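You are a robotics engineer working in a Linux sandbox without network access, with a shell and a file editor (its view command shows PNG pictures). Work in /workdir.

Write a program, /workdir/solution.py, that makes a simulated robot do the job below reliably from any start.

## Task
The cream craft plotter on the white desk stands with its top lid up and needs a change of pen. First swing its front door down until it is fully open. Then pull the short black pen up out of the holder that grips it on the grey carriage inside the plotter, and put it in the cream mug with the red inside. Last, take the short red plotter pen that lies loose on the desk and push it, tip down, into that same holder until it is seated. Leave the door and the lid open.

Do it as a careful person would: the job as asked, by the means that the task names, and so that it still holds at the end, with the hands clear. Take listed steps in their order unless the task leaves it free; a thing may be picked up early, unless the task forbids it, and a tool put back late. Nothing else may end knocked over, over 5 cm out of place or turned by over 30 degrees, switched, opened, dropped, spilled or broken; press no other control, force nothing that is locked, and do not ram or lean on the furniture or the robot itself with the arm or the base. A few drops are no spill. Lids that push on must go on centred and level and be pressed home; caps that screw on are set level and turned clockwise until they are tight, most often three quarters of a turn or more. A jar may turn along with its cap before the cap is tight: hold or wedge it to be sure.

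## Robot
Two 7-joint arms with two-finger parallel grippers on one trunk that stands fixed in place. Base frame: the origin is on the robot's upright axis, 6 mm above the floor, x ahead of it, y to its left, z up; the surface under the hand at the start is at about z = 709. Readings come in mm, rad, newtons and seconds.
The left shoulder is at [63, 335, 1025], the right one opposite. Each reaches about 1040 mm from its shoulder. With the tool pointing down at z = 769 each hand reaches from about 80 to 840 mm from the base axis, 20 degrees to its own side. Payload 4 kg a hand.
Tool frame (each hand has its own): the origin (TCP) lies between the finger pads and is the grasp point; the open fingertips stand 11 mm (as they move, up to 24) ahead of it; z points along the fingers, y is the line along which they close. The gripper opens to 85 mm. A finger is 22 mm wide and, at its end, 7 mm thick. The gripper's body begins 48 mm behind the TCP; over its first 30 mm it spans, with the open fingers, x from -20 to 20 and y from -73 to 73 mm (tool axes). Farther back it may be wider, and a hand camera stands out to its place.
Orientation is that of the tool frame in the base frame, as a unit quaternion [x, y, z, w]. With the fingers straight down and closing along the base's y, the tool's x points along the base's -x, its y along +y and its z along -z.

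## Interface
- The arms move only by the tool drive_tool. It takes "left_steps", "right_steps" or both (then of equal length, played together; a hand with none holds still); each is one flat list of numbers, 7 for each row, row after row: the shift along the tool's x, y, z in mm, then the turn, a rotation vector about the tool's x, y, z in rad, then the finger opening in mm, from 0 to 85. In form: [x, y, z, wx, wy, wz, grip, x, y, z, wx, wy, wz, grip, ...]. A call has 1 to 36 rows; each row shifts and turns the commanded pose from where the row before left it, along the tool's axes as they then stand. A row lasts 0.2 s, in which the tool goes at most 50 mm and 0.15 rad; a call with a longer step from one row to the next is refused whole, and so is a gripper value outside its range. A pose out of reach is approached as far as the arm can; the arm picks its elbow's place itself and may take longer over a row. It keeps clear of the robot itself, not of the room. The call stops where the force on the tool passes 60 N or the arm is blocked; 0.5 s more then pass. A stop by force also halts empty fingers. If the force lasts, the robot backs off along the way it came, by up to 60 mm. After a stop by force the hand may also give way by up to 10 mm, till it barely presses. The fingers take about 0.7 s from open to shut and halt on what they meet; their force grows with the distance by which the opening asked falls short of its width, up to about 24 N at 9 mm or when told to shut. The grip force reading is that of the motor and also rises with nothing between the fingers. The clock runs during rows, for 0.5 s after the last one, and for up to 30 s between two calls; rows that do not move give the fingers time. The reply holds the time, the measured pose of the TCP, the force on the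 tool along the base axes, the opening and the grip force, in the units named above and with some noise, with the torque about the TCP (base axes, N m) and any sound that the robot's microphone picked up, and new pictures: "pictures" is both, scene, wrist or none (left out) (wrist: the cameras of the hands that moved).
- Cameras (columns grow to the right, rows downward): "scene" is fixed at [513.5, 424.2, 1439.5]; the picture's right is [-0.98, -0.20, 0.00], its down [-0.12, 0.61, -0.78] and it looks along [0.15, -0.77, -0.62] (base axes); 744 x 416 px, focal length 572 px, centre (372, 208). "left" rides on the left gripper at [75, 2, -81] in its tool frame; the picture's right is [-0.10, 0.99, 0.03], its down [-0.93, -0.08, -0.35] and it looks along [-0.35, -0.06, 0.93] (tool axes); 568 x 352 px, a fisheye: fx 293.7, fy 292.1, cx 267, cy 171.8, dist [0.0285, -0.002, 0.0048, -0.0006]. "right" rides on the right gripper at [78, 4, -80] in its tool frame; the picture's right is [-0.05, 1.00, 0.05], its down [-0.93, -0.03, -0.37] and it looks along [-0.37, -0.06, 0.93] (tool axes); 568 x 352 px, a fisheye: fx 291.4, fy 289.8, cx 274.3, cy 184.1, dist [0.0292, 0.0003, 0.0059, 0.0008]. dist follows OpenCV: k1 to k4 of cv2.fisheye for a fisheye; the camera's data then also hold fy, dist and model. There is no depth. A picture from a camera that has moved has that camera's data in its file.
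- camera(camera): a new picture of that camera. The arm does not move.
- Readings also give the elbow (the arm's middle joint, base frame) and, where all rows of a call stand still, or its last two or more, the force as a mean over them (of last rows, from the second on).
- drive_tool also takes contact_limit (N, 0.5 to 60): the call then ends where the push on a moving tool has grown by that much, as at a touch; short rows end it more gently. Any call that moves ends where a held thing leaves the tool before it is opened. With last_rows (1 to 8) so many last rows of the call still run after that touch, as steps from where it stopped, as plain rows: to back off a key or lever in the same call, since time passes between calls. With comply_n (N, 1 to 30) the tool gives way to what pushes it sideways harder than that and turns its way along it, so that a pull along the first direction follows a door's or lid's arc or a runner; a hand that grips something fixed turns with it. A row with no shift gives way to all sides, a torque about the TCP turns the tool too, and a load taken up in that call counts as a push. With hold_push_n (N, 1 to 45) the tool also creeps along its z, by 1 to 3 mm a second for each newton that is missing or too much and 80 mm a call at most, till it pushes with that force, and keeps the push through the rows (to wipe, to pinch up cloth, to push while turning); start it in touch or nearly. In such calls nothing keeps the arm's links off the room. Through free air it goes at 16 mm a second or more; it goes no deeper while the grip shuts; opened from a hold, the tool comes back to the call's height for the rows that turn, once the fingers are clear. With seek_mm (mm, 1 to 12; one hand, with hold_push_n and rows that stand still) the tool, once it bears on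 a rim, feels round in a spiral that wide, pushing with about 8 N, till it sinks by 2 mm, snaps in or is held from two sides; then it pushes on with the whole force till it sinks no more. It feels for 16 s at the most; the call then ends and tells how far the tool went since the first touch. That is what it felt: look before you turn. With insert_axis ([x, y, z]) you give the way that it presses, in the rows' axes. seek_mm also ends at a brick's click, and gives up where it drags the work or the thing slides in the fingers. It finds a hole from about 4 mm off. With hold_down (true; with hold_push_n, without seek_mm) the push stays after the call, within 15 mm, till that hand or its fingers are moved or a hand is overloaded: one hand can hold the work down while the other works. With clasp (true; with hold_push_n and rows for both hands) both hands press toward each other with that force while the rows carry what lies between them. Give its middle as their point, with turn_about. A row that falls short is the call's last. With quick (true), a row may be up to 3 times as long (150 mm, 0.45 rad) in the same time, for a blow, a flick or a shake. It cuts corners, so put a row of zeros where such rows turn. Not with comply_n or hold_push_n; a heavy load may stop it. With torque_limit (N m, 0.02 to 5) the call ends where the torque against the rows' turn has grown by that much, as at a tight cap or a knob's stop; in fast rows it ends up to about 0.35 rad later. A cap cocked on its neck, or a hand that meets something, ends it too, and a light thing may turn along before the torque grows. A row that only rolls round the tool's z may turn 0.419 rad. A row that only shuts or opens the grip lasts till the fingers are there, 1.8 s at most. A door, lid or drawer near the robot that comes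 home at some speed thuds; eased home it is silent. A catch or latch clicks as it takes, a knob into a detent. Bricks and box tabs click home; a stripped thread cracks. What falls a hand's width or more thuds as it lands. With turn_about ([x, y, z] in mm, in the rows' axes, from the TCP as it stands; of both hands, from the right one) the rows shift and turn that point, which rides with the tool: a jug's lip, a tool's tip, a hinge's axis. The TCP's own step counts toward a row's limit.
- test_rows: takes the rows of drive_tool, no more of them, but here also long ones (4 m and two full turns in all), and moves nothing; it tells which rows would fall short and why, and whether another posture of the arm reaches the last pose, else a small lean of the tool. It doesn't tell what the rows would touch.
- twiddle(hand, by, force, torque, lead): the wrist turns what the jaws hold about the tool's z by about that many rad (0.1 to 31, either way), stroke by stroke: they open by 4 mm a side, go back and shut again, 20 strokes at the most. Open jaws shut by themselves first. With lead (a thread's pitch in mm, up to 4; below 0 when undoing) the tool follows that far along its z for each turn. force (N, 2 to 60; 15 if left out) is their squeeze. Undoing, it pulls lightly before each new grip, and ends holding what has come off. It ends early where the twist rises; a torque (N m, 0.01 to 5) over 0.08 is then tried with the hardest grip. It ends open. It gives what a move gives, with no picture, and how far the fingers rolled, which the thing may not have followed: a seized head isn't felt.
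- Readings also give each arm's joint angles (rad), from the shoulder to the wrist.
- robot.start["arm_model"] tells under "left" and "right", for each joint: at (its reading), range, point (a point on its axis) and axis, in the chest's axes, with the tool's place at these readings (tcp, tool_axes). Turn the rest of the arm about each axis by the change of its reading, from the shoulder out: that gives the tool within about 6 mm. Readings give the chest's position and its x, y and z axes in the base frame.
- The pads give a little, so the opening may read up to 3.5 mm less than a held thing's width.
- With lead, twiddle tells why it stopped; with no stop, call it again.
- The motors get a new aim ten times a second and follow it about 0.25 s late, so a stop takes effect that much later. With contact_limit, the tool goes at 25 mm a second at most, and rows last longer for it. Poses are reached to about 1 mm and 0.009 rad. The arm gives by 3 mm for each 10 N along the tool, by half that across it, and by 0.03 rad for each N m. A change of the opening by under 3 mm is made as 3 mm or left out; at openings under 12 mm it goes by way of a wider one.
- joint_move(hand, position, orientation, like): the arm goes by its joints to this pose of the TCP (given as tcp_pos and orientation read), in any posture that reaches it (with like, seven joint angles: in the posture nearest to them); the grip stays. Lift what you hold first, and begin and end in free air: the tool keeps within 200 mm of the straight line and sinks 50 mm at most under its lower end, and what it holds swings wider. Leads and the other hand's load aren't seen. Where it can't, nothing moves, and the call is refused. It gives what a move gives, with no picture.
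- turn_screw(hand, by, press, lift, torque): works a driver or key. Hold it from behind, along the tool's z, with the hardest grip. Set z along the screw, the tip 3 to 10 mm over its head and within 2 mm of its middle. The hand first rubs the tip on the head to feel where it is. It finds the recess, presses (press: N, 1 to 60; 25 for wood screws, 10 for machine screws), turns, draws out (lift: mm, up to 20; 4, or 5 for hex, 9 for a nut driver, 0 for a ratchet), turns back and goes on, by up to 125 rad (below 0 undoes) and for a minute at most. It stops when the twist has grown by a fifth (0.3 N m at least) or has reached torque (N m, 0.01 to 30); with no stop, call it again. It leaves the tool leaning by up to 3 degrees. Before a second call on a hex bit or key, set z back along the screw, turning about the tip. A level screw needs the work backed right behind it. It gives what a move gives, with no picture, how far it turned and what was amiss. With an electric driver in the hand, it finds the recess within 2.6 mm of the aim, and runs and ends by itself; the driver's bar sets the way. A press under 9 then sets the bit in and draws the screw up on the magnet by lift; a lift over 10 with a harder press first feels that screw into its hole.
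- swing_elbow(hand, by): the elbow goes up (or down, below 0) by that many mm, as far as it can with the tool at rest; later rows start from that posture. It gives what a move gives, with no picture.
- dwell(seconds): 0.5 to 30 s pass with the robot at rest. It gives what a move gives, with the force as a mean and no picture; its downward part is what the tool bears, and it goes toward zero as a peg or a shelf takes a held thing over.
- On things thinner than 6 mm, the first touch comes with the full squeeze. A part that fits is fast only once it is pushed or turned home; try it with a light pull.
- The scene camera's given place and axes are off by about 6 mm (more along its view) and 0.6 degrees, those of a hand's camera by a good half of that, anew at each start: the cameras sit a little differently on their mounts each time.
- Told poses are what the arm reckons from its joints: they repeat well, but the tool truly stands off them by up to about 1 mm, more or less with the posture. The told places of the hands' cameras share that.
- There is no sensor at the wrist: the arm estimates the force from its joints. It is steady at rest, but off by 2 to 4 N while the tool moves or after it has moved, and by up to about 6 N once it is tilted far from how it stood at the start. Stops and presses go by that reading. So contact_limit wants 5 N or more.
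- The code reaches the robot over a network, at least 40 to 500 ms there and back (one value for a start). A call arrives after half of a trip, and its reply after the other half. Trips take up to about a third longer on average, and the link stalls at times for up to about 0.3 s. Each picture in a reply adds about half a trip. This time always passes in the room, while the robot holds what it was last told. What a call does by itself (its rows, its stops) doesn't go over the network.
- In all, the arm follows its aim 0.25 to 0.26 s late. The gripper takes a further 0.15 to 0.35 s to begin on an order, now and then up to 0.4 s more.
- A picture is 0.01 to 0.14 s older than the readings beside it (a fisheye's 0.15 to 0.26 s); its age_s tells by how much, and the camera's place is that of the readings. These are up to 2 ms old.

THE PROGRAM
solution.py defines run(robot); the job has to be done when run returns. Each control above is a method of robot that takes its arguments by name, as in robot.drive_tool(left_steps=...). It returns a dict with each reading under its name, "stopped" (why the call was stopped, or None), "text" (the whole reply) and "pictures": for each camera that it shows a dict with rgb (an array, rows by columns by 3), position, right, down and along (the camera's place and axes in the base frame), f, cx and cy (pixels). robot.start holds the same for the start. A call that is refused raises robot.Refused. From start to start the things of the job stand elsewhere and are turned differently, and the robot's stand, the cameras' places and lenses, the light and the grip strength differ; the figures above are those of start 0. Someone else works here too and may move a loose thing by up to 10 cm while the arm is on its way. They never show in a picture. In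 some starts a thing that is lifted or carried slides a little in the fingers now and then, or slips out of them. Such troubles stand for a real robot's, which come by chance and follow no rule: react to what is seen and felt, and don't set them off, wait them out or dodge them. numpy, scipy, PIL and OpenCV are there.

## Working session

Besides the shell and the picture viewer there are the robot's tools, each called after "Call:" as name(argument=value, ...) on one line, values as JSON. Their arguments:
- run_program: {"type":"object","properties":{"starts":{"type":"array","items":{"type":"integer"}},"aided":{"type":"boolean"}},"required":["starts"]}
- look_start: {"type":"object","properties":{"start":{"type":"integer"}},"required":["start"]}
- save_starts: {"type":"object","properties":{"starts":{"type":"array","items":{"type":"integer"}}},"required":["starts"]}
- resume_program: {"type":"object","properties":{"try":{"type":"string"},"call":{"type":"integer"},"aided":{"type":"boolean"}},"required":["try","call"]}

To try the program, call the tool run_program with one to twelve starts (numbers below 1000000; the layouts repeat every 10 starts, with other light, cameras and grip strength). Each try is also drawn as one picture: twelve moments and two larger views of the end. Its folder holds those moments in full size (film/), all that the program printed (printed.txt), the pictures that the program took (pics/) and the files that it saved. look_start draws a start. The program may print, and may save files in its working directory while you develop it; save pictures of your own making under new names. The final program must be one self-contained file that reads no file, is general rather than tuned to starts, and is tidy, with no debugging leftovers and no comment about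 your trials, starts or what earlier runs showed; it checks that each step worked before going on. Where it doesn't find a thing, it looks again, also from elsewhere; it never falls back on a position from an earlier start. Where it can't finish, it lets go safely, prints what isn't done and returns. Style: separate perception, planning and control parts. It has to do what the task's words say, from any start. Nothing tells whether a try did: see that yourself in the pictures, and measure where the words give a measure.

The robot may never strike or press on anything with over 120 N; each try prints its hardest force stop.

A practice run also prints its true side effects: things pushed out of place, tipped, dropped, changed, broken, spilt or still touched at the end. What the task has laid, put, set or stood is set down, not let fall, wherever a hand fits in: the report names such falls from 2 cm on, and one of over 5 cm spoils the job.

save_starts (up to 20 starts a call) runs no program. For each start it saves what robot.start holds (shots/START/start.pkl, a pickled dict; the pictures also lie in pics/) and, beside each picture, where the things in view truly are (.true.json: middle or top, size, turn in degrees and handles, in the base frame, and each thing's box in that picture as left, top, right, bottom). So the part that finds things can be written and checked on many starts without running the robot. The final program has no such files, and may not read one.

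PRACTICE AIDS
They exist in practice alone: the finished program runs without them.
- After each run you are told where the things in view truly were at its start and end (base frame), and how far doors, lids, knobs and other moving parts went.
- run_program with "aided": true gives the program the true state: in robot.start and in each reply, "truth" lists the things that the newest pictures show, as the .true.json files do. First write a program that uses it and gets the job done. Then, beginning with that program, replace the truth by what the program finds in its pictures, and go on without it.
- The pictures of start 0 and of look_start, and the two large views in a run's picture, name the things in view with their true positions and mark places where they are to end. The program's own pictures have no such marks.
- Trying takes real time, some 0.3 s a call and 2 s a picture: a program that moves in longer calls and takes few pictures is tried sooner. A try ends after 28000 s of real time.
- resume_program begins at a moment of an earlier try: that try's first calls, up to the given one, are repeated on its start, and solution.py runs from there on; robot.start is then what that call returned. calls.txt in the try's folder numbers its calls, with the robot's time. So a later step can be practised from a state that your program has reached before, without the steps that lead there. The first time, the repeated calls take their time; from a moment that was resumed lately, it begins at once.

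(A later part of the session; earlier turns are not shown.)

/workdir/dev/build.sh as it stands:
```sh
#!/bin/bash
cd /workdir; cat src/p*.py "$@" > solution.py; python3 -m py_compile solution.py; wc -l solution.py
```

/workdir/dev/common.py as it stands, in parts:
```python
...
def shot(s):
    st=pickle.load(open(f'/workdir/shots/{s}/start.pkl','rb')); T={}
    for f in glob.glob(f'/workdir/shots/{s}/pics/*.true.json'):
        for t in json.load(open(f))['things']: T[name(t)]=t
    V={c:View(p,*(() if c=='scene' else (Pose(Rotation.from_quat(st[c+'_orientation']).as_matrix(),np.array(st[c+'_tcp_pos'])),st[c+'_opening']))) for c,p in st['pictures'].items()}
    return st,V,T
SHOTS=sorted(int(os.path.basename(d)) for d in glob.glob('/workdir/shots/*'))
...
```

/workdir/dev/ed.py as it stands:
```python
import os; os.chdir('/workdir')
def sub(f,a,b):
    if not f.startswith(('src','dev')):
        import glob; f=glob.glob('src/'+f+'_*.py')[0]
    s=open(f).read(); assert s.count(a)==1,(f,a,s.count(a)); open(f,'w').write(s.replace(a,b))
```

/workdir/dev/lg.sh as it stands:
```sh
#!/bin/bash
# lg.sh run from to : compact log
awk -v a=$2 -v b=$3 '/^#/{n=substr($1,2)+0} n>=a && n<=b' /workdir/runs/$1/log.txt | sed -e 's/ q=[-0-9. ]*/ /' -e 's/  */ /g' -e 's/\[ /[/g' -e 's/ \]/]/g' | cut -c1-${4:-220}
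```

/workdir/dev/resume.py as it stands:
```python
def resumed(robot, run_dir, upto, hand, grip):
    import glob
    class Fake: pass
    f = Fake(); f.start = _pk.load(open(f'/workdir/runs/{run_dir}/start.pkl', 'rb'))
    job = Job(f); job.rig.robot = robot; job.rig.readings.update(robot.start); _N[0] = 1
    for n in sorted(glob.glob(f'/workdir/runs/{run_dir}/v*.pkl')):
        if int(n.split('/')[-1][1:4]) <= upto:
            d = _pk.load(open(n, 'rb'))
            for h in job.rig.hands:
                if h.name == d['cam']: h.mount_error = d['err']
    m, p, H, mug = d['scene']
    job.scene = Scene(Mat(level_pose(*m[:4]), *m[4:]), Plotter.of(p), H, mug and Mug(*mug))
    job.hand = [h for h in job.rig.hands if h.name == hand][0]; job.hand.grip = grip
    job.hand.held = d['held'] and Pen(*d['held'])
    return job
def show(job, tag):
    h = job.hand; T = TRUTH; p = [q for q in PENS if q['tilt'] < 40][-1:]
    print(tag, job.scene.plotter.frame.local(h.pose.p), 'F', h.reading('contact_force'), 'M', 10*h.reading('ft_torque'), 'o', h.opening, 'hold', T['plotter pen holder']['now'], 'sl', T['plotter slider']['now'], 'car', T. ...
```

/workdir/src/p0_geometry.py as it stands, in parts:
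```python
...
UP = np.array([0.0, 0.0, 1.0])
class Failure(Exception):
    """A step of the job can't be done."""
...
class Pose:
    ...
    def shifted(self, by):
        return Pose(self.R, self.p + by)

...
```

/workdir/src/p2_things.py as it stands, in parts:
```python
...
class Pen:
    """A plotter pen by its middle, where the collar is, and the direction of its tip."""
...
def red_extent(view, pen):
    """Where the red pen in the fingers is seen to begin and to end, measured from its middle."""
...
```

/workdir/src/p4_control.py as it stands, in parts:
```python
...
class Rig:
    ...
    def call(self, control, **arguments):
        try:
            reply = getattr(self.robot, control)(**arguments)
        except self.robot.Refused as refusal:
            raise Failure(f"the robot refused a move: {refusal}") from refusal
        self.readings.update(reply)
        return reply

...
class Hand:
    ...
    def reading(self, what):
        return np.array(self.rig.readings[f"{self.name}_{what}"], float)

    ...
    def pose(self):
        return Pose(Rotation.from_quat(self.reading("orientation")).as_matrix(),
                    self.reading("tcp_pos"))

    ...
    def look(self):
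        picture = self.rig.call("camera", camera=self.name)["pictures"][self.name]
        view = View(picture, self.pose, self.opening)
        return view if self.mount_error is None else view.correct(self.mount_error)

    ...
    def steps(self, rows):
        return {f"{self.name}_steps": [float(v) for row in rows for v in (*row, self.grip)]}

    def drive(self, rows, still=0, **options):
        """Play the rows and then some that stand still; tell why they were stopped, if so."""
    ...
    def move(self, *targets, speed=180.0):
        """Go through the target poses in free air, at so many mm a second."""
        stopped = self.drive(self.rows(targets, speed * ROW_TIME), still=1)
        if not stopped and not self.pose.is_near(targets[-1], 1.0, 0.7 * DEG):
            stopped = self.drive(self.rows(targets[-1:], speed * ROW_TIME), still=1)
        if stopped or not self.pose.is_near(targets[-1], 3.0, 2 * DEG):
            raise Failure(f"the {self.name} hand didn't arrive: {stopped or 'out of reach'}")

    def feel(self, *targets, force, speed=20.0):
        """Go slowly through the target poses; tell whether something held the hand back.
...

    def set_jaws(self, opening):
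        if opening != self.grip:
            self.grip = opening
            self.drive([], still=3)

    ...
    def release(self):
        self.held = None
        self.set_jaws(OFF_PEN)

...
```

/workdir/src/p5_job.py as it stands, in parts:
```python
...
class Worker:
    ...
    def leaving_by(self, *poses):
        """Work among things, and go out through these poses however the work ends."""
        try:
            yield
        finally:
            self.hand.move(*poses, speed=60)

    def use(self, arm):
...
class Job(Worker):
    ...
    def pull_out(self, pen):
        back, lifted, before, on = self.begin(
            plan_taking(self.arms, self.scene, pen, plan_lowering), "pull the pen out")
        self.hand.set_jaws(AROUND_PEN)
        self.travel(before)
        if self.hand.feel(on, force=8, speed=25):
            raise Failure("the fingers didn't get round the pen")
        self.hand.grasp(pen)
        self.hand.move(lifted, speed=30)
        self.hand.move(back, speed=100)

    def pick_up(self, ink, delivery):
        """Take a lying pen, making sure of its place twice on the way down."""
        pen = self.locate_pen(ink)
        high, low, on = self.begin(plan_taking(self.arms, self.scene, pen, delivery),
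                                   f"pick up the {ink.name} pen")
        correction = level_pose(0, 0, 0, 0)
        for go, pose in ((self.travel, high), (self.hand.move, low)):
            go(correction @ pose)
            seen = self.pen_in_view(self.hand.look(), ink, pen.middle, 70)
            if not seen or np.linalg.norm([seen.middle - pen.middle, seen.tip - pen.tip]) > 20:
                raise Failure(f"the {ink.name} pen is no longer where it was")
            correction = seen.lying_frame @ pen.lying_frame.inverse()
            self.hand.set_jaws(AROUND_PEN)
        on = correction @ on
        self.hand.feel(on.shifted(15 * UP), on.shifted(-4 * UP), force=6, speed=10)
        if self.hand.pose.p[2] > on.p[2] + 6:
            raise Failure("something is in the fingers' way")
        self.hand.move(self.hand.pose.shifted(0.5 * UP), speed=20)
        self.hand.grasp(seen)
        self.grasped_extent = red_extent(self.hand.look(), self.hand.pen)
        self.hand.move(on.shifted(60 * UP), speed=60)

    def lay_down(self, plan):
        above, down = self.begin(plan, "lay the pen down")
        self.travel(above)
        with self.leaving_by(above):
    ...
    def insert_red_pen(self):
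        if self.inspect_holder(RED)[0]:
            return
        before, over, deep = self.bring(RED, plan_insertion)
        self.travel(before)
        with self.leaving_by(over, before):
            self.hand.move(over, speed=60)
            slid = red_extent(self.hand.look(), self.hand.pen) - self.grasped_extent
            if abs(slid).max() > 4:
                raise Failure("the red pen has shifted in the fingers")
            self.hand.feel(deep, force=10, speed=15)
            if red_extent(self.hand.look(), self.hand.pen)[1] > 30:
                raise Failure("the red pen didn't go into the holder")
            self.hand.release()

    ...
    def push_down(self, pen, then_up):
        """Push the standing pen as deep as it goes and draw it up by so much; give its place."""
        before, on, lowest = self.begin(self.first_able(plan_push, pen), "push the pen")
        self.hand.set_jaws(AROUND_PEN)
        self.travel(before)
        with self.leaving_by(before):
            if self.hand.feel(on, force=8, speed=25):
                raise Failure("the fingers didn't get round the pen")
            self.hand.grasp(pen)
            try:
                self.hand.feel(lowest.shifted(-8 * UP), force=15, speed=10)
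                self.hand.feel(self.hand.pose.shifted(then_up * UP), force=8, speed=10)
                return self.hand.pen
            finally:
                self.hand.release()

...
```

View /workdir/dev/o.png

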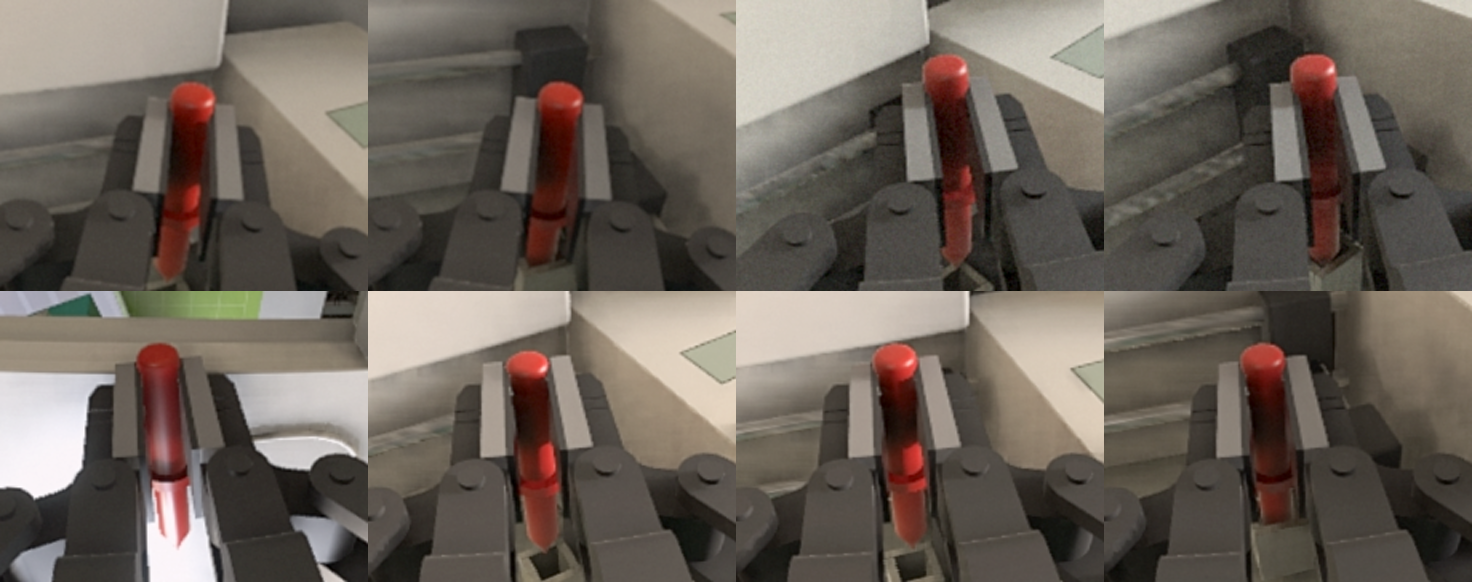

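```bash
cd /workdir && python3 - <<'EOF'
exec(open('/workdir/dev/ed.py').read())
sub('dev/resume.py',"job.hand.grip = grip\n","job.hand.grip = grip\n    job.hand.held = d['held'] and Pen(*d['held'])\n")
sub('dev/resume.py',"'car', T['plotter carriage']['now'], ","'car', T.get('plotter carriage', {}).get('now'), ")
EOF
cat > dev/x.py <<'EOF'
def run(robot):
    job = resumed(robot, '017_start6', 151, 'left', 0.); h = job.hand; S = job.scene
    h.look(); show(job, 'over')
    d = h.pose.R.T @ -UP
    h.drive([[*(4*d), 0, 0, 0]] * 6, still=2); show(job, '24')
    for k in range(14):
        h.drive([[*(3*d), 0, 0, 0]], still=2); show(job, str(27 + 3*k))
        if h.reading('contact_force')[2] > 30: break
    for k in range(12):
        h.drive([[*(-3*d), 0, 0, 0]]*2, still=2); show(job, 'up')
EOF
dev/build.sh dev/hooks.py dev/resume.py dev/x.py; sed -n 149,153p runs/017_start6/calls.txt | cut -c1-100
```

```text
1890 solution.py
149 234.5 s drive_tool
150 236.8 s drive_tool
151 236.9 s camera
152 240.9 s drive_tool
153 242.0 s dwell
```

Call:
resume_program(try="017_start6", call=151, aided=true)

```text
start 6: the program ran to its end; ended at 276 s after 29 calls; force stops 0; side effects: plot pen red is still touched; picture: runs/018_start6/film.png
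truly, at the start (base frame, mm): plotter front door middle [857.0, 232.0, 775.0], turned to 0.0 degrees (shut 0.0, open 88.0); plotter pen middle [989.0, 180.0, 777.0], turned -47.0 degrees; heart mug middle [877.0, -131.0, 759.0], turned -135.0 degrees; plotter pen middle [824.0, -263.0, 716.0], turned 42.0 degrees; pen holder top [989.0, 180.0, 736.0], turned -47.0 degrees; tablet cover middle [507.0, 380.0, 718.0], turned to -0.0 degrees (shut 0.0, open 150.0); tablet middle [507.0, 380.0, 712.0], turned -51.0 degrees; stiff dust cover middle [598.0, 603.0, 857.0], turned -47.0 degrees; vinyl scraper card middle [759.0, 434.0, 814.0], turned -54.0 degrees; weeding pick middle [784.0, 432.0, 831.0], turned -62.0 degrees; sewing machine middle [602.0, 623.0, 851.0], turned -47.0 degrees; grid craft mat middle [730.0, 139.0, 709.0], turned -46.0 degrees; padded floral pouch middle [368.0, 552.0, 737.0]; charging cable plug middle [534.0, 555.0, 711.0], turned 43.0 degrees; spiral coloring book middle [368.0, 551.0, 717.0], turned -55.0 degrees
truly, at the end (base frame, mm): plotter front door middle [821.0, 199.0, 728.0], turned to 88.0 degrees (shut 0.0, open 88.0); heart mug middle [877.0, -131.0, 759.0], turned -135.0 degrees; plotter pen middle [979.0, 189.0, 789.0], turned -61.0 degrees; pen holder top [978.0, 190.0, 736.0], turned -47.0 degrees; plotter slider middle [994.0, 173.0, 779.0], slid to -1.4 (shut -33.0, open 33.0); plotter pen holder middle [978.0, 190.0, 763.0], slid to -0.0 (shut 0.0, open 9.0); plotter carriage middle [1022.0, 198.0, 782.0], slid to 14.8 (shut 0.0, open 275.0); plotter power key middle [1011.0, 110.0, 838.0], slid to -0.0 (shut 0.0, open 2.0); craft plotter middle [916.0, 274.0, 772.0], turned -47.0 degrees; plotter heart key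 middle [1026.0, 94.0, 838.0], slid to -0.0 (shut 0.0, open 2.0); plotter star key middle [1041.0, 78.0, 838.0], slid to -0.0 (shut 0.0, open 2.0); plotter lid middle [952.0, 322.0, 898.0], turned to 92.0 degrees (shut 0.0, open 92.0); grid craft mat middle [730.0, 139.0, 709.0], turned -46.0 degrees; stone coaster middle [1108.0, -31.0, 714.0], turned 133.0 degrees; sticker book middle [1198.0, -6.0, 799.0], turned -47.0 degrees; gray journal middle [1209.0, -2.0, 813.0], turned -47.0 degrees
truly, parts that move: plotter front door turns from 0 (shut) to 88 (open) degrees: 0 at the start, 0 to 88 on the way, 88 at the end; tablet cover turns from 0 (shut) to 150 (open) degrees: -0 at the start, -0 to -0 on the way, -0 at the end; plotter power key slides from 0 (shut) to 2 (open) mm: -0 at the start, -0 to -0 on the way, -0 at the end; plotter lid turns from 0 (shut) to 92 (open) degrees: 92 at the start, 92 to 92 on the way, 92 at the end; plotter heart key slides from 0 (shut) to 2 (open) mm: -0 at the start, -0 to -0 on the way, -0 at the end; plotter pen holder slides from 0 (shut) to 9 (open) mm: -0 at the start, -0 to 8.5 on the way, -0 at the end; plotter slider slides from -33 (shut) to 33 (open) mm: 0 at the start, -1.5 to 1.1 on the way, -1.4 at the end; plotter star key slides from 0 (shut) to 2 (open) mm: -0 at the start, -0 to -0 on the way, -0 at the end
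[0.4 0.5 7.6] M [0.6 0.7 2.4] o 10.5 hold 8.5 sl 0.2 car 0.2 [(798.0, 70.0, 1)]
42 [  44.4 -115.3  113. ] F [ 0.1  0.4 10. ] M [0.9 0.3 3. ] o 10.5 hold 8.5 sl 0.5 car -0.0 [(798.0, 70.0, 1)]
45 [  45.3 -115.6  112.8] F [-0.5  0.6 11.8] M [ 1.3 -0.8  3. ] o 10.5 hold 8.5 sl 1.1 car -0.0 [(797.0, 69.0, 1)]
48 [  45.2 -115.6  112.3] F [-0.5  0.8 13.3] M [ 1.3 -1.4  2.5] o 10.5 hold 8.5 sl 1.1 car -0.0 [(797.0, 69.0, 2)]
51 [  45.  -115.1  110.1] F [ 0.4  0.6 14.5] M [ 0.8 -0.8  1.7] o 10.5 hold 8.5 sl 1.0 car 0.2 [(795.0, 67.0, 2)]
54 [  45.2 -115.8  106.7] F [ 0.   0.9 13.7] M [ 1.  -1.9  2.6] o 10.5 hold 8.5 sl 1.0 car -0.0 [(791.0, 63.0, 2)]
57 [  44.8 -115.4  103.5] F [ 1.5  1.2 14.1] M [ 0.7 -1.5  1.8] o 10.5 hold 8.5 sl 0.7 car 0.0 [(788.0, 60.0, 2)]
60 [  45.3 -115.7  100.6] F [ 1.6  1.8 13.8] M [ 0.5 -1.4  0. ] o 10.5 hold 8.5 sl 0.8 car 0.0 [(785.0, 57.0, 2)]
63 [  45.2 -115.8   97.7] F [ 0.4  1.3 15. ] M [0.1 0.5 0.6] o 10.5 hold 8.5 sl 0.6 car 0.0 [(782.0, 54.0, 2)]
66 [  44.9 -115.6   95.6] F [ 1.3  2.2 14.6] M [ 0.7 -1.3 -0.2] o 10.5 hold 8.5 sl 0.5 car 0.0 [(780.0, 52.0, 2)]
up [  45.1 -115.1   95.8] F [ 1.8  1.6 11. ] M [0.6 0.3 1.9] o 10.5 hold 8.5 sl 0.5 car 0.9 [(780.0, 52.0, 2)]
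up [  44.9 -115.3   95.9] F [2.  0.8 6. ] M [0.5 0.1 1.8] o 10.5 hold 8.5 sl -0.0 car 0.9 [(780.0, 52.0, 1)]
up [  44.9 -114.6   98.4] F [ 1.7  1.1 -0.4] M [ 1.6 -0.1  1.1] o 10.5 hold 6.2 sl -0.2 car 1.7 [(783.0, 53.0, 1)]
up [  44.8 -114.6  103.3] F [ 1.3  1.5 -1.1] M [ 1.  -0.3  0.4] o 10.5 hold 1.1 sl -0.3 car 1.7 [(788.0, 53.0, 1)]
up [  44.9 -114.9  104.7] F [  2.1   1.1 -11.6] M [ 0.7 -0.6  0.6] o 10.5 hold -0.0 sl -0.7 car 2.0 [(789.0, 53.0, 0)]
up [  44.6 -112.8  104.8] F [  2.    0.3 -12.1] M [ 0.2 -0.2  2.1] o 10.5 hold -0.0 sl -0.6 car 4.1 [(789.0, 53.0, 0)]
up [  44.6 -111.2  105. ] F [ 1.4  1.4 -9.9] M [0.2 3.1 1.4] o 10.5 hold -0.0 sl -0.7 car 6.5 [(789.0, 53.0, 1)]
up [  44.  -110.4  105. ] F [  2.3  -0.2 -10.8] M [-0.3  2.6  1.3] o 10.5 hold -0.0 sl -1.4 car 7.5 [(789.0, 53.0, 1)]
up [  43.9 -108.9  105.4] F [ 1.6 -0.6 -1.6] M [-0.4  2.1  1.7] o 10.5 hold -0.0 sl -1.5 car 9.6 [(789.0, 53.0, 2)]
up [  44.  -107.9  105.3] F [  1.9  -0.6 -10.3] M [-0.5  3.   2.3] o 10.5 hold -0.0 sl -1.5 car 10.5 [(789.0, 53.0, 2)]
up [  44.2 -106.4  105.7] F [  1.4  -0.5 -10.8] M [-0.7  2.7  1.3] o 10.5 hold -0.0 sl -1.5 car 12.4 [(789.0, 53.0, 2)]
up [  44.1 -104.4  105.7] F [  1.4   0.4 -10.6] M [-0.4  3.   1. ] o 10.5 hold -0.0 sl -1.4 car 14.8 [(789.0, 53.0, 3)]
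```

```bash
cd /workdir && dev/lg.sh 018_start6 16 25 420 | sed -e 's/!! held.*//' ; head -7 runs/018_start6/printed.txt | cut -c1-130; for r in 2 6 3; do grep "pull_out" runs/017_start$r/log.txt | sed -e 's/ q=[-0-9. ]*/ /' -e 's/  */ /g' | tail -3| cut -c1-200; done; grep -h -o "!! stopped.*" runs/01[6-8]*/log.txt | sed -e 's/row [0-9]*/row N/' -e 's/(left\|(right//' -e 's/!! held.*//' | sort | uniq -c
```

```text
#16 t=257 l p=[969.5 177.4 802.4] F=[1 2 15] o=10.5 ez=800 
#17 t=259 l p=[969.4 177.9 802.6] F=[2 2 11] o=10.5 ez=803 
#18 t=260 l p=[969.3 177.6 802.7] F=[2 1 6] o=10.5 ez=805 
#19 t=262 l p=[968.9 178.1 805.2] F=[2 1 0] o=10.5 ez=812 
 MOVED plotter pen holder [988.0, 181.0, 757.0] [988.0, 181.0, 762.0]
#20 t=263 l p=[968.8 178. 810.1] F=[1 2 -1] o=10.5 ez=816 
#21 t=264 l p=[969. 177.9 811.5] F=[2 1 -12] o=10.5 ez=820 
#22 t=266 l p=[967.4 179.2 811.6] F=[2 0 -12] o=10.5 ez=823 
#23 t=267 l p=[966.3 180.4 811.8] F=[1 1 -10] o=10.5 ez=826 
#24 t=269 l p=[965.3 180.6 811.8] F=[2 0 -11] o=10.5 ez=828 
#25 t=271 l p=[964.3 181.5 812.2] F=[2 0 -5] o=10.5 ez=832 !! stops so far: 1 !! stopped in row 4 (left hand): the arm was blocked; the commanded pose is now the measured one 
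over [  43.6 -114.7  145.8] F [ 0.2  1.5 -0.9] M [ 0.5 -2.4  1.2] o 10.5 hold 0.0 sl 0.0 car 0.2 [(830.0, 94.0, 1)]
24 [  44.4 -114.6  121.9] F [1.4 0.4 2.1] M [0.  1.6 2.7] o 10.5 hold 0.3 sl 0.2 car 0.2 [(806.0, 70.0, 1)]
27 [  44.2 -114.7  118.7] F [1.6 1.5 1.4] M [0.3 0.9 1. ] o 10.5 hold 3.5 sl 0.2 car 0.3 [(803.0, 70.0, 1)]
30 [  44.4 -114.6  115.6] F [1.1 0.7 1.5] M [0.2 0.8 1.8] o 10.5 hold 6.3 sl 0.2 car 0.3 [(800.0, 70.0, 1)]
33 [  44.4 -114.7  113.4] F [1.  0.4 2.8] M [0.3 1.1 2.3] o 10.5 hold 8.5 sl 0.2 car 0.3 [(798.0, 70.0, 1)]
36 [  44.2 -114.8  113.3] F [0.4 0.7 5.8] M [0.5 1.1 2.3] o 10.5 hold 8.5 sl 0.2 car 0.3 [(798.0, 70.0, 1)]
39 [  44.2 -114.9  113.2] F [0.4 0.5 7.6] M [0.6 0.7 2.4] o 10.5 hold 8.5 sl 0.2 car 0.2 [(798.0, 70.0, 1)]
#61 t=93 l set_jaws<grasp<pull_out p=[ 49.8 -126.5 112.5] F=[0 0 4] o=10.8 ez=1146 
#62 t=96 l move<pull_out<stow_black_pen p=[ 50.9 -126. 172.2] F=[2 0 2] o=10.8 ez=1174 !! held off [ 1.1 0. -0.6] tilt 1 vs 1
#63 t=98 l move<pull_out<stow_black_pen p=[-31.3 -87.6 172.9] F=[ 1 -2 3] o=10.8 ez=1236 !! held off [ 1.1 -0.1 -0.9] tilt 1 vs 0
#65 t=96 l set_jaws<grasp<pull_out p=[ 48.4 -118.8 109.2] F=[0 1 0] o=10.5 ez=1126 
#66 t=98 l move<pull_out<stow_black_pen p=[ 48.5 -119. 166.5] F=[ 0 2 -3] o=10.5 ez=1164 !! held off [ 2.2 -1.9 -1.2] tilt 0 vs 0
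#67 t=100 l move<pull_out<stow_black_pen p=[-25.9 -67.9 166.2] F=[1 1 1] o=10.5 ez=1228 !! held off [ 1.7 -1.9 -0.7] tilt 0 vs 0
#66 t=96 l set_jaws<grasp<pull_out p=[ 46.5 -125.2 114. ] F=[ 1 -1 0] o=10.8 ez=1203 
#67 t=98 l move<pull_out<stow_black_pen p=[ 48.2 -124.5 171.9] F=[ 1 -2 0] o=10.8 ez=1247 !! held off [ 0.7 0.8 -0.6] tilt 0 vs 0
#68 t=100 l move<pull_out<stow_black_pen p=[-33.8 -86. 173.3] F=[ 2 -2 0] o=10.8 ez=1278 !! held off [ 0.2 1.5 -0.6] tilt 0 vs 0
      1 !! stopped in row N  hand): the arm was blocked; the commanded pose is now the measured one 
     16 !! stopped in row N  hand): the force on the tool changed by as much as was asked; the commanded pose now lies on the row's line, as far along as the tool got
      6 !! stopped in row N  hand): the force on the tool changed by as much as was asked; the commanded pose now lies on the row's line, as far along as the tool got 
```

```bash
cd /workdir; grep -E "^#(3|16|2[0-9]) " runs/018_start6/log.txt | sed -e 's/!! held.*//' -e 's/  */ /g'| cut -c1-140; cat > dev/x.py <<'EOF'
def run(robot):
    job = resumed(robot, '017_start6', 151, 'left', 0.); h = job.hand; S = job.scene
    h.look(); show(job, 'over')
    d = h.pose.R.T @ -UP
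    r = job.rig.call('drive_tool', **h.steps([[*(4*d), 0, 0, 0]] * 8)); show(job, '32')
    r = job.rig.call('drive_tool', **h.steps([[0]*6] * 6), hold_push_n=20, insert_axis=[float(v) for v in d]); show(job, 'push'); print([l for l in r['text'].split('\n') if not l.startswith(('left_', 'right_', 'chest'))])
    h.drive([], still=2); show(job, 'still')
    h.drive([], still=2); show(job, 'still')
    for k in range(3):
        r = job.rig.call('drive_tool', **h.steps([[*(-3*d), 0, 0, 0]] * 8)); show(job, 'up24'); print([l for l in r['text'].split('\n') if not l.startswith(('left_', 'right_', 'chest'))])
EOF
dev/build.sh dev/hooks.py dev/resume.py dev/x.py
```

```text
#3 t=241 l p=[968.4 177.6 825.5] F=[2 2 1] o=10.5 ez=828 q=0.7 2.0 2.0 0.9 -0.4 0.0 -1.8 
#16 t=257 l p=[969.5 177.4 802.4] F=[ 1 2 15] o=10.5 ez=800 q=0.7 2.1 2.1 0.8 -0.5 0.1 -1.9 
#20 t=263 l p=[968.8 178. 810.1] F=[ 1 2 -1] o=10.5 ez=816 q=0.7 2.1 2.0 0.9 -0.4 0.1 -1.8 
#21 t=264 l p=[969. 177.9 811.5] F=[ 2 1 -12] o=10.5 ez=820 q=0.7 2.1 2.0 0.9 -0.4 0.1 -1.8 
#22 t=266 l p=[967.4 179.2 811.6] F=[ 2 0 -12] o=10.5 ez=823 q=0.7 2.1 2.0 0.9 -0.4 0.1 -1.8 
#23 t=267 l p=[966.3 180.4 811.8] F=[ 1 1 -10] o=10.5 ez=826 q=0.7 2.0 2.0 0.9 -0.4 0.0 -1.8 
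#24 t=269 l p=[965.3 180.6 811.8] F=[ 2 0 -11] o=10.5 ez=828 q=0.7 2.0 1.9 0.9 -0.4 0.0 -1.7 
#25 t=271 l p=[964.3 181.5 812.2] F=[ 2 0 -5] o=10.5 ez=832 q=0.7 2.0 1.9 0.9 -0.4 0.0 -1.7 !! stops so far: 1 !! stopped in row 4 (left han
#26 t=272 r p=[ 331.1 -436. 1129.3] F=[2 0 1] o=84.7 ez=1445 q=-0.1 -0.1 0.3 1.7 0.0 1.6 0.4 !! stops so far: 1
#27 t=273 l p=[963.6 182.4 812.1] F=[ 2 -1 -10] o=10.5 ez=835 q=0.7 2.0 1.9 0.9 -0.4 0.0 -1.7 !! stops so far: 1 
#28 t=275 l p=[962.7 183.6 812.5] F=[ 1 0 -11] o=10.5 ez=838 q=0.7 2.0 1.9 1.0 -0.4 -0.0 -1.7 !! stops so far: 1 
#29 t=276 l p=[961.3 185. 812.5] F=[ 1 0 -11] o=10.5 ez=841 q=0.7 2.0 1.9 1.0 -0.4 -0.0 -1.7 !! stops so far: 1 
1890 solution.py
```

Call:
resume_program(try="017_start6", call=151, aided=true)

```text
start 6: the program ran to its end; ended at 251 s after 8 calls; force stops 0; side effects: plot pen red is still touched; picture: runs/019_start6/film.png
truly, at the start (base frame, mm): plotter front door middle [857.0, 232.0, 775.0], turned to 0.0 degrees (shut 0.0, open 88.0); plotter pen middle [989.0, 180.0, 777.0], turned -47.0 degrees; heart mug middle [877.0, -131.0, 759.0], turned -135.0 degrees; plotter pen middle [824.0, -263.0, 716.0], turned 42.0 degrees; pen holder top [989.0, 180.0, 736.0], turned -47.0 degrees; tablet cover middle [507.0, 380.0, 718.0], turned to -0.0 degrees (shut 0.0, open 150.0); tablet middle [507.0, 380.0, 712.0], turned -51.0 degrees; stiff dust cover middle [598.0, 603.0, 857.0], turned -47.0 degrees; vinyl scraper card middle [759.0, 434.0, 814.0], turned -54.0 degrees; weeding pick middle [784.0, 432.0, 831.0], turned -62.0 degrees; sewing machine middle [602.0, 623.0, 851.0], turned -47.0 degrees; grid craft mat middle [730.0, 139.0, 709.0], turned -46.0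 degrees; padded floral pouch middle [368.0, 552.0, 737.0]; charging cable plug middle [534.0, 555.0, 711.0], turned 43.0 degrees; spiral coloring book middle [368.0, 551.0, 717.0], turned -55.0 degrees
truly, at the end (base frame, mm): plotter front door middle [821.0, 199.0, 728.0], turned to 88.0 degrees (shut 0.0, open 88.0); heart mug middle [877.0, -131.0, 759.0], turned -135.0 degrees; plotter pen middle [979.0, 190.0, 801.0], turned -60.0 degrees; pen holder top [977.0, 191.0, 736.0], turned -47.0 degrees; plotter slider middle [993.0, 174.0, 779.0], slid to -1.2 (shut -33.0, open 33.0); plotter pen holder middle [977.0, 191.0, 763.0], slid to -0.0 (shut 0.0, open 9.0); plotter carriage middle [1022.0, 198.0, 782.0], slid to 15.9 (shut 0.0, open 275.0); plotter power key middle [1011.0, 110.0, 838.0], slid to -0.0 (shut 0.0, open 2.0); craft plotter middle [916.0, 274.0, 772.0], turned -47.0 degrees; plotter heart key middle [1026.0, 94.0, 838.0], slid to -0.0 (shut 0.0, open 2.0); plotter star key middle [1041.0, 78.0, 838.0], slid to -0.0 (shut 0.0, open 2.0); plotter lid middle [952.0, 322.0, 898.0], turned to 92.0 degrees (shut 0.0, open 92.0); grid craft mat middle [730.0, 139.0, 709.0], turned -46.0 degrees; stone coaster middle [1108.0, -31.0, 714.0], turned 133.0 degrees; sticker book middle [1198.0, -6.0, 799.0], turned -47.0 degrees; gray journal middle [1209.0, -2.0, 813.0], turned -47.0 degrees
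truly, parts that move: plotter front door turns from 0 (shut) to 88 (open) degrees: 0 at the start, 0 to 88 on the way, 88 at the end; tablet cover turns from 0 (shut) to 150 (open) degrees: -0 at the start, -0 to -0 on the way, -0 at the end; plotter power key slides from 0 (shut) to 2 (open) mm: -0 at the start, -0 to -0 on the way, -0 at the end; plotter slider slides from -33 (shut) to 33 (open) mm: 0 at the start, -1.6 to 1 on the way, -1.2 at the end; plotter pen holder slides from 0 (shut) to 9 (open) mm: 0 at the start, 0 to 8.5 on the way, -0 at the end; plotter carriage slides from 0 (shut) to 275 (open) mm: 0.2 at the start, 0 to 15.9 on the way, 15.9 at the end; plotter heart key slides from 0 (shut) to 2 (open) mm: -0 at the start, -0 to -0 on the way, -0 at the end; plotter star key slides from 0 (shut) to 2 (open) mm: -0 at the start, -0 to -0 on the way, -0 at the end
over [  43.6 -114.7  145.7] F [ 0.2  1.5 -0.9] M [ 0.5 -2.4  1.2] o 10.5 hold 0.0 sl 0.0 car 0.2 [(830.0, 94.0, 1)]
32 [  44.3 -114.5  114.2] F [0.3 1.5 0.4] M [ 0.2 -1.6  0.5] o 10.5 hold 7.6 sl 0.2 car 0.2 [(799.0, 70.0, 1)]
push [  45.1 -115.3  107.3] F [ 0.3  1.2 15.1] M [ 0.2 -0.7  0.7] o 10.5 hold 8.5 sl 1.0 car 0.0 [(792.0, 64.0, 2)]
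['time_s: 241.4', "left joints allow a turn about the tool's z of: [6.283, -1.745]"]
still [  45.1 -115.3  107.2] F [ 0.3  1.1 15.2] M [ 0.2 -0.6  0.8] o 10.5 hold 8.5 sl 1.0 car 0.0 [(792.0, 64.0, 2)]
still [  45.1 -115.3  107.1] F [ 0.2  1.1 15.2] M [ 0.1 -0.6  0.8] o 10.5 hold 8.5 sl 1.0 car 0.0 [(792.0, 64.0, 2)]
up24 [  44.6 -114.7  114.9] F [-0.7  0.6 -0.1] M [-0.1 -0.1  0.4] o 10.5 hold 1.2 sl -0.6 car 1.8 [(799.0, 64.0, 0)]
['time_s: 245.7', "left joints allow a turn about the tool's z of: [6.283, -1.92]"]
up24 [  44.1 -109.5  116.6] F [  0.2  -1.1 -12.1] M [0.2 1.8 3.3] o 10.5 hold -0.0 sl -1.6 car 8.5 [(801.0, 65.0, 1)]
['time_s: 247.9', "left joints allow a turn about the tool's z of: [6.283, -4.014]"]
up24 [  44.3 -104.4  117.2] F [ 1.   1.  -8.3] M [-0.6  2.8  2.3] o 10.5 hold -0.0 sl -1.2 car 15.8 [(801.0, 65.0, 3)]
['time_s: 250.7', "left joints allow a turn about the tool's z of: [6.283, -4.887]", 'stops so far: 1', 'stopped in row 8 (left hand): the arm was blocked; the commanded pose is now the measured one']
```

```bash
cd /workdir; cat > dev/x.py <<'EOF'
def run(robot):
    job = resumed(robot, '017_start6', 65, 'left', 0.); h = job.hand; S = job.scene
    h.look(); show(job, 'on')
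    d = h.pose.R.T @ UP
    for k in range(8):
        h.drive([[*(4*d), 0, 0, 0]], still=2); show(job, 'up')
    for k in range(9):
        h.drive([[*(-6*d), 0, 0, 0]], still=2); show(job, 'down')
EOF
dev/build.sh dev/hooks.py dev/resume.py dev/x.py
```

```text
1888 solution.py
```

Call:
resume_program(try="017_start6", call=65, aided=true)

```text
start 6: the program ran to its end; ended at 117 s after 18 calls; force stops 0; side effects: plotter arm is still touched; plot pen black is still touched; picture: runs/020_start6/film.png
truly, at the start (base frame, mm): plotter front door middle [857.0, 232.0, 775.0], turned to 0.0 degrees (shut 0.0, open 88.0); plotter pen middle [989.0, 180.0, 777.0], turned -47.0 degrees; heart mug middle [877.0, -131.0, 759.0], turned -135.0 degrees; plotter pen middle [824.0, -263.0, 716.0], turned 42.0 degrees; pen holder top [989.0, 180.0, 736.0], turned -47.0 degrees; tablet cover middle [507.0, 380.0, 718.0], turned to -0.0 degrees (shut 0.0, open 150.0); tablet middle [507.0, 380.0, 712.0], turned -51.0 degrees; stiff dust cover middle [598.0, 603.0, 857.0], turned -47.0 degrees; vinyl scraper card middle [759.0, 434.0, 814.0], turned -54.0 degrees; weeding pick middle [784.0, 432.0, 831.0], turned -62.0 degrees; sewing machine middle [602.0, 623.0, 851.0], turned -47.0 degrees; grid craft mat middle [730.0, 139.0, 709.0], turned -46.0 degrees; padded floral pouch middle [368.0, 552.0, 737.0]; charging cable plug middle [534.0, 555.0, 711.0], turned 43.0 degrees; spiral coloring book middle [368.0, 551.0, 717.0], turned -55.0 degrees
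truly, at the end (base frame, mm): plotter front door middle [821.0, 199.0, 728.0], turned to 88.0 degrees (shut 0.0, open 88.0); plotter pen middle [989.0, 180.0, 771.0], turned -46.0 degrees; heart mug middle [877.0, -131.0, 759.0], turned -135.0 degrees; plotter pen middle [824.0, -263.0, 716.0], turned 42.0 degrees; pen holder top [989.0, 180.0, 730.0], turned -47.0 degrees; plotter slider middle [1005.0, 163.0, 779.0], slid to 0.2 (shut -33.0, open 33.0); plotter pen holder middle [989.0, 180.0, 757.0], slid to 5.8 (shut 0.0, open 9.0); plotter carriage middle [1032.0, 187.0, 782.0], slid to -0.0 (shut 0.0, open 275.0); plotter power key middle [1011.0, 110.0, 838.0], slid to -0.0 (shut 0.0, open 2.0); plotter heart key middle [1026.0, 94.0, 838.0], slid to -0.0 (shut 0.0, open 2.0); craft plotter middle [916.0, 274.0, 772.0], turned -47.0 degrees; plotter star key middle [1041.0, 78.0, 838.0], slid to -0.0 (shut 0.0, open 2.0); plotter lid middle [952.0, 322.0, 898.0], turned to 92.0 degrees (shut 0.0, open 92.0); stone coaster middle [1108.0, -31.0, 714.0], turned 133.0 degrees; grid craft mat middle [730.0, 139.0, 709.0], turned -46.0 degrees; tablet charger cord middle [982.0, 209.0, 501.0]
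truly, parts that move: plotter front door turns from 0 (shut) to 88 (open) degrees: 0 at the start, 0 to 88 on the way, 88 at the end; tablet cover turns from 0 (shut) to 150 (open) degrees: -0 at the start, -0 to -0 on the way, -0 at the end; plotter power key slides from 0 (shut) to 2 (open) mm: -0 at the start, -0 to -0 on the way, -0 at the end; plotter lid turns from 0 (shut) to 92 (open) degrees: 92 at the start, 92 to 92 on the way, 92 at the end; plotter heart key slides from 0 (shut) to 2 (open) mm: -0 at the start, -0 to -0 on the way, -0 at the end; plotter pen holder slides from 0 (shut) to 9 (open) mm: -0 at the start, -0 to 5.8 on the way, 5.8 at the end; plotter slider slides from -33 (shut) to 33 (open) mm: 0 at the start, 0 to 0.2 on the way, 0.2 at the end; plotter star key slides from 0 (shut) to 2 (open) mm: -0 at the start, -0 to -0 on the way, -0 at the end
on [  48.4 -119.   109. ] F [0.5 0.8 0.4] M [-0.2 -0.8  1.5] o 10.5 hold 0.0 sl 0.0 car 0.0 [(777.0, 41.0, 0)]
up [  48.2 -119.   112.8] F [ 1.5  1.5 -1.6] M [ 0.4 -2.1  0.3] o 10.5 hold 0.0 sl 0.0 car 0.0 [(781.0, 45.0, 0)]
up [  48.5 -118.9  116.9] F [ 1.3  2.6 -0.5] M [ 0.1 -0.4 -1.8] o 10.5 hold -0.0 sl 0.0 car 0.0 [(785.0, 49.0, 0)]
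up [  48.2 -119.   120.5] F [ 1.2  2.5 -1.1] M [-0.6 -1.  -0.7] o 10.5 hold -0.0 sl 0.0 car 0.0 [(789.0, 53.0, 0)]
up [  48.2 -118.9  124.6] F [-0.1  0.7 -0.6] M [-0.1 -0.7  1.1] o 10.5 hold -0.0 sl 0.0 car 0.0 [(793.0, 57.0, 0)]
up [  47.9 -119.   128.8] F [ 0.4 -0.4 -0.7] M [ 0.9 -0.3  2.2] o 10.5 hold -0.0 sl 0.0 car 0.1 [(797.0, 61.0, 0)]
up [  47.9 -119.1  132.3] F [ 0.5 -0.3 -1.1] M [ 1.7 -1.1  2.3] o 10.5 hold -0.0 sl 0.0 car 0.1 [(800.0, 64.0, 0)]
up [  47.9 -119.2  136.5] F [ 0.6  0.9 -0.5] M [ 0.5 -0.9  0.4] o 10.5 hold -0.0 sl 0.0 car 0.1 [(805.0, 69.0, 0)]
up [  48.1 -119.2  140.6] F [ 0.1  1.2 -0.3] M [ 0.6 -0.4 -0.1] o 10.5 hold -0.0 sl 0.0 car 0.1 [(809.0, 73.0, 0)]
down [  48.  -119.1  134.3] F [ 0.   1.6 -0.4] M [ 0.5 -0.3  0. ] o 10.5 hold 2.1 sl 0.0 car 0.1 [(802.0, 68.0, 0)]
down [  47.8 -119.   128.6] F [ 2.7  1.6 -0.8] M [0.8 0.6 0.9] o 10.5 hold 2.1 sl 0.0 car 0.2 [(797.0, 63.0, 0)]
down [  47.7 -119.   122.6] F [1.3 0.3 0.5] M [1.1 2.2 2.3] o 10.5 hold 2.1 sl 0.0 car 0.2 [(791.0, 57.0, 0)]
down [  47.7 -119.1  116.2] F [-0.1  1.4  1.3] M [-0.3  1.5  0.5] o 10.5 hold 2.1 sl 0.0 car 0.3 [(784.0, 50.0, 0)]
down [  47.7 -118.9  110.5] F [0.2 0.7 0.5] M [0.6 0.5 1.8] o 10.5 hold 2.1 sl 0.0 car 0.3 [(778.0, 44.0, 0)]
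down [  48.  -119.2  104.8] F [-1.   0.7  1.7] M [ 0.2 -0.4  2.2] o 10.5 hold 4.2 sl 0.0 car 0.3 [(773.0, 41.0, 0)]
down [  48.1 -119.2  103.2] F [-1.8  0.9  7. ] M [0.3 2.5 2.9] o 10.5 hold 5.8 sl 0.2 car -0.0 [(771.0, 41.0, 1)]
down [  47.9 -119.2  103.1] F [-4.7  1.4 12. ] M [0.8 3.8 3. ] o 10.5 hold 5.8 sl 0.2 car -0.0 [(771.0, 41.0, 1)]
down [  48.  -119.1  103.1] F [-7.6  0.8 17. ] M [0.8 5.3 3. ] o 10.5 hold 5.8 sl 0.2 car -0.0 [(771.0, 41.0, 1)]
```

```bash
cd /workdir; python3 - <<'EOF'
exec(open('/workdir/dev/ed.py').read())
sub('p4','''    def set_jaws(self, opening):''','''    def press(self, height, force):
        """Push straight down to a height with at most this force, making up for the arm's give."""
        asked, unloaded = self.pose.p[2], self.reading("contact_force")[2]
        up = self.pose.R.T @ UP
        for _ in range(20):
            left = self.pose.p[2] - height
            if left < 1.5 or self.reading("contact_force")[2] - unloaded > force:
                break
            step = np.clip(left, 3, 8)
            stopped = self.drive([[*(-step / 2 * up), 0, 0, 0]] * 2)
            asked = self.pose.p[2] if stopped else asked - step
        self.drive([[*((self.pose.p[2] - asked) / 4 * up), 0, 0, 0]] * 4)

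    def set_jaws(self, opening):''')
sub('p5','''            self.hand.move(*poses, speed=60)
''','''            for pose in poses:
                self.hand.move(pose, speed=60)
''')
sub('p5','''        self.hand.move(lifted, speed=30)
        self.hand.move(back, speed=100)
''','''        try:
            self.hand.move(lifted, speed=30)
        except Failure:
            self.hand.release()
            raise
        self.hand.move(back, speed=100)
''')
sub('p5','''            slid = red_extent(self.hand.look(), self.hand.pen) - self.grasped_extent
            if abs(slid).max() > 4:
                raise Failure("the red pen has shifted in the fingers")
            self.hand.feel(deep, force=10, speed=15)
            if red_extent(self.hand.look(), self.hand.pen)[1] > 30:
''','''            extent = red_extent(self.hand.look(), self.hand.pen)
            if abs(extent - self.grasped_extent).max() > 7:
                raise Failure("the red pen has shifted in the fingers")
            self.hand.press(deep.p[2], force=22)
            if red_extent(self.hand.look(), self.hand.pen)[1] > extent[1] - 6:
''')
sub('p5','''                self.hand.feel(lowest.shifted(-8 * UP), force=15, speed=10)
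''','''                self.hand.press(lowest.p[2], force=28)
''')
EOF
dev/build.sh dev/hooks.py; cat > dev/t.py <<'EOF'
exec(open('/workdir/dev/common.py').read())
print([(s,int(shot(s)[2]['plotter pen_up']['size'][2]),int(shot(s)[2]['plotter pen_flat']['size'][2])) for s in SHOTS[:30]])
EOF
python3 dev/t.py
```

```text
1880 solution.py
[(0, 82, 82), (1, 79, 79), (2, 84, 84), (3, 83, 83), (4, 82, 82), (5, 83, 83), (6, 82, 82), (7, 81, 81), (8, 81, 81), (9, 84, 84), (10, 82, 82), (11, 79, 79), (12, 84, 84), (13, 83, 83), (14, 82, 82), (15, 83, 83), (16, 82, 82), (17, 81, 81), (18, 81, 81), (19, 84, 84), (20, 82, 82), (21, 79, 79), (22, 84, 84), (23, 83, 83), (24, 82, 82), (25, 83, 83), (26, 82, 82), (27, 81, 81), (28, 81, 81), (29, 84, 84)]
```

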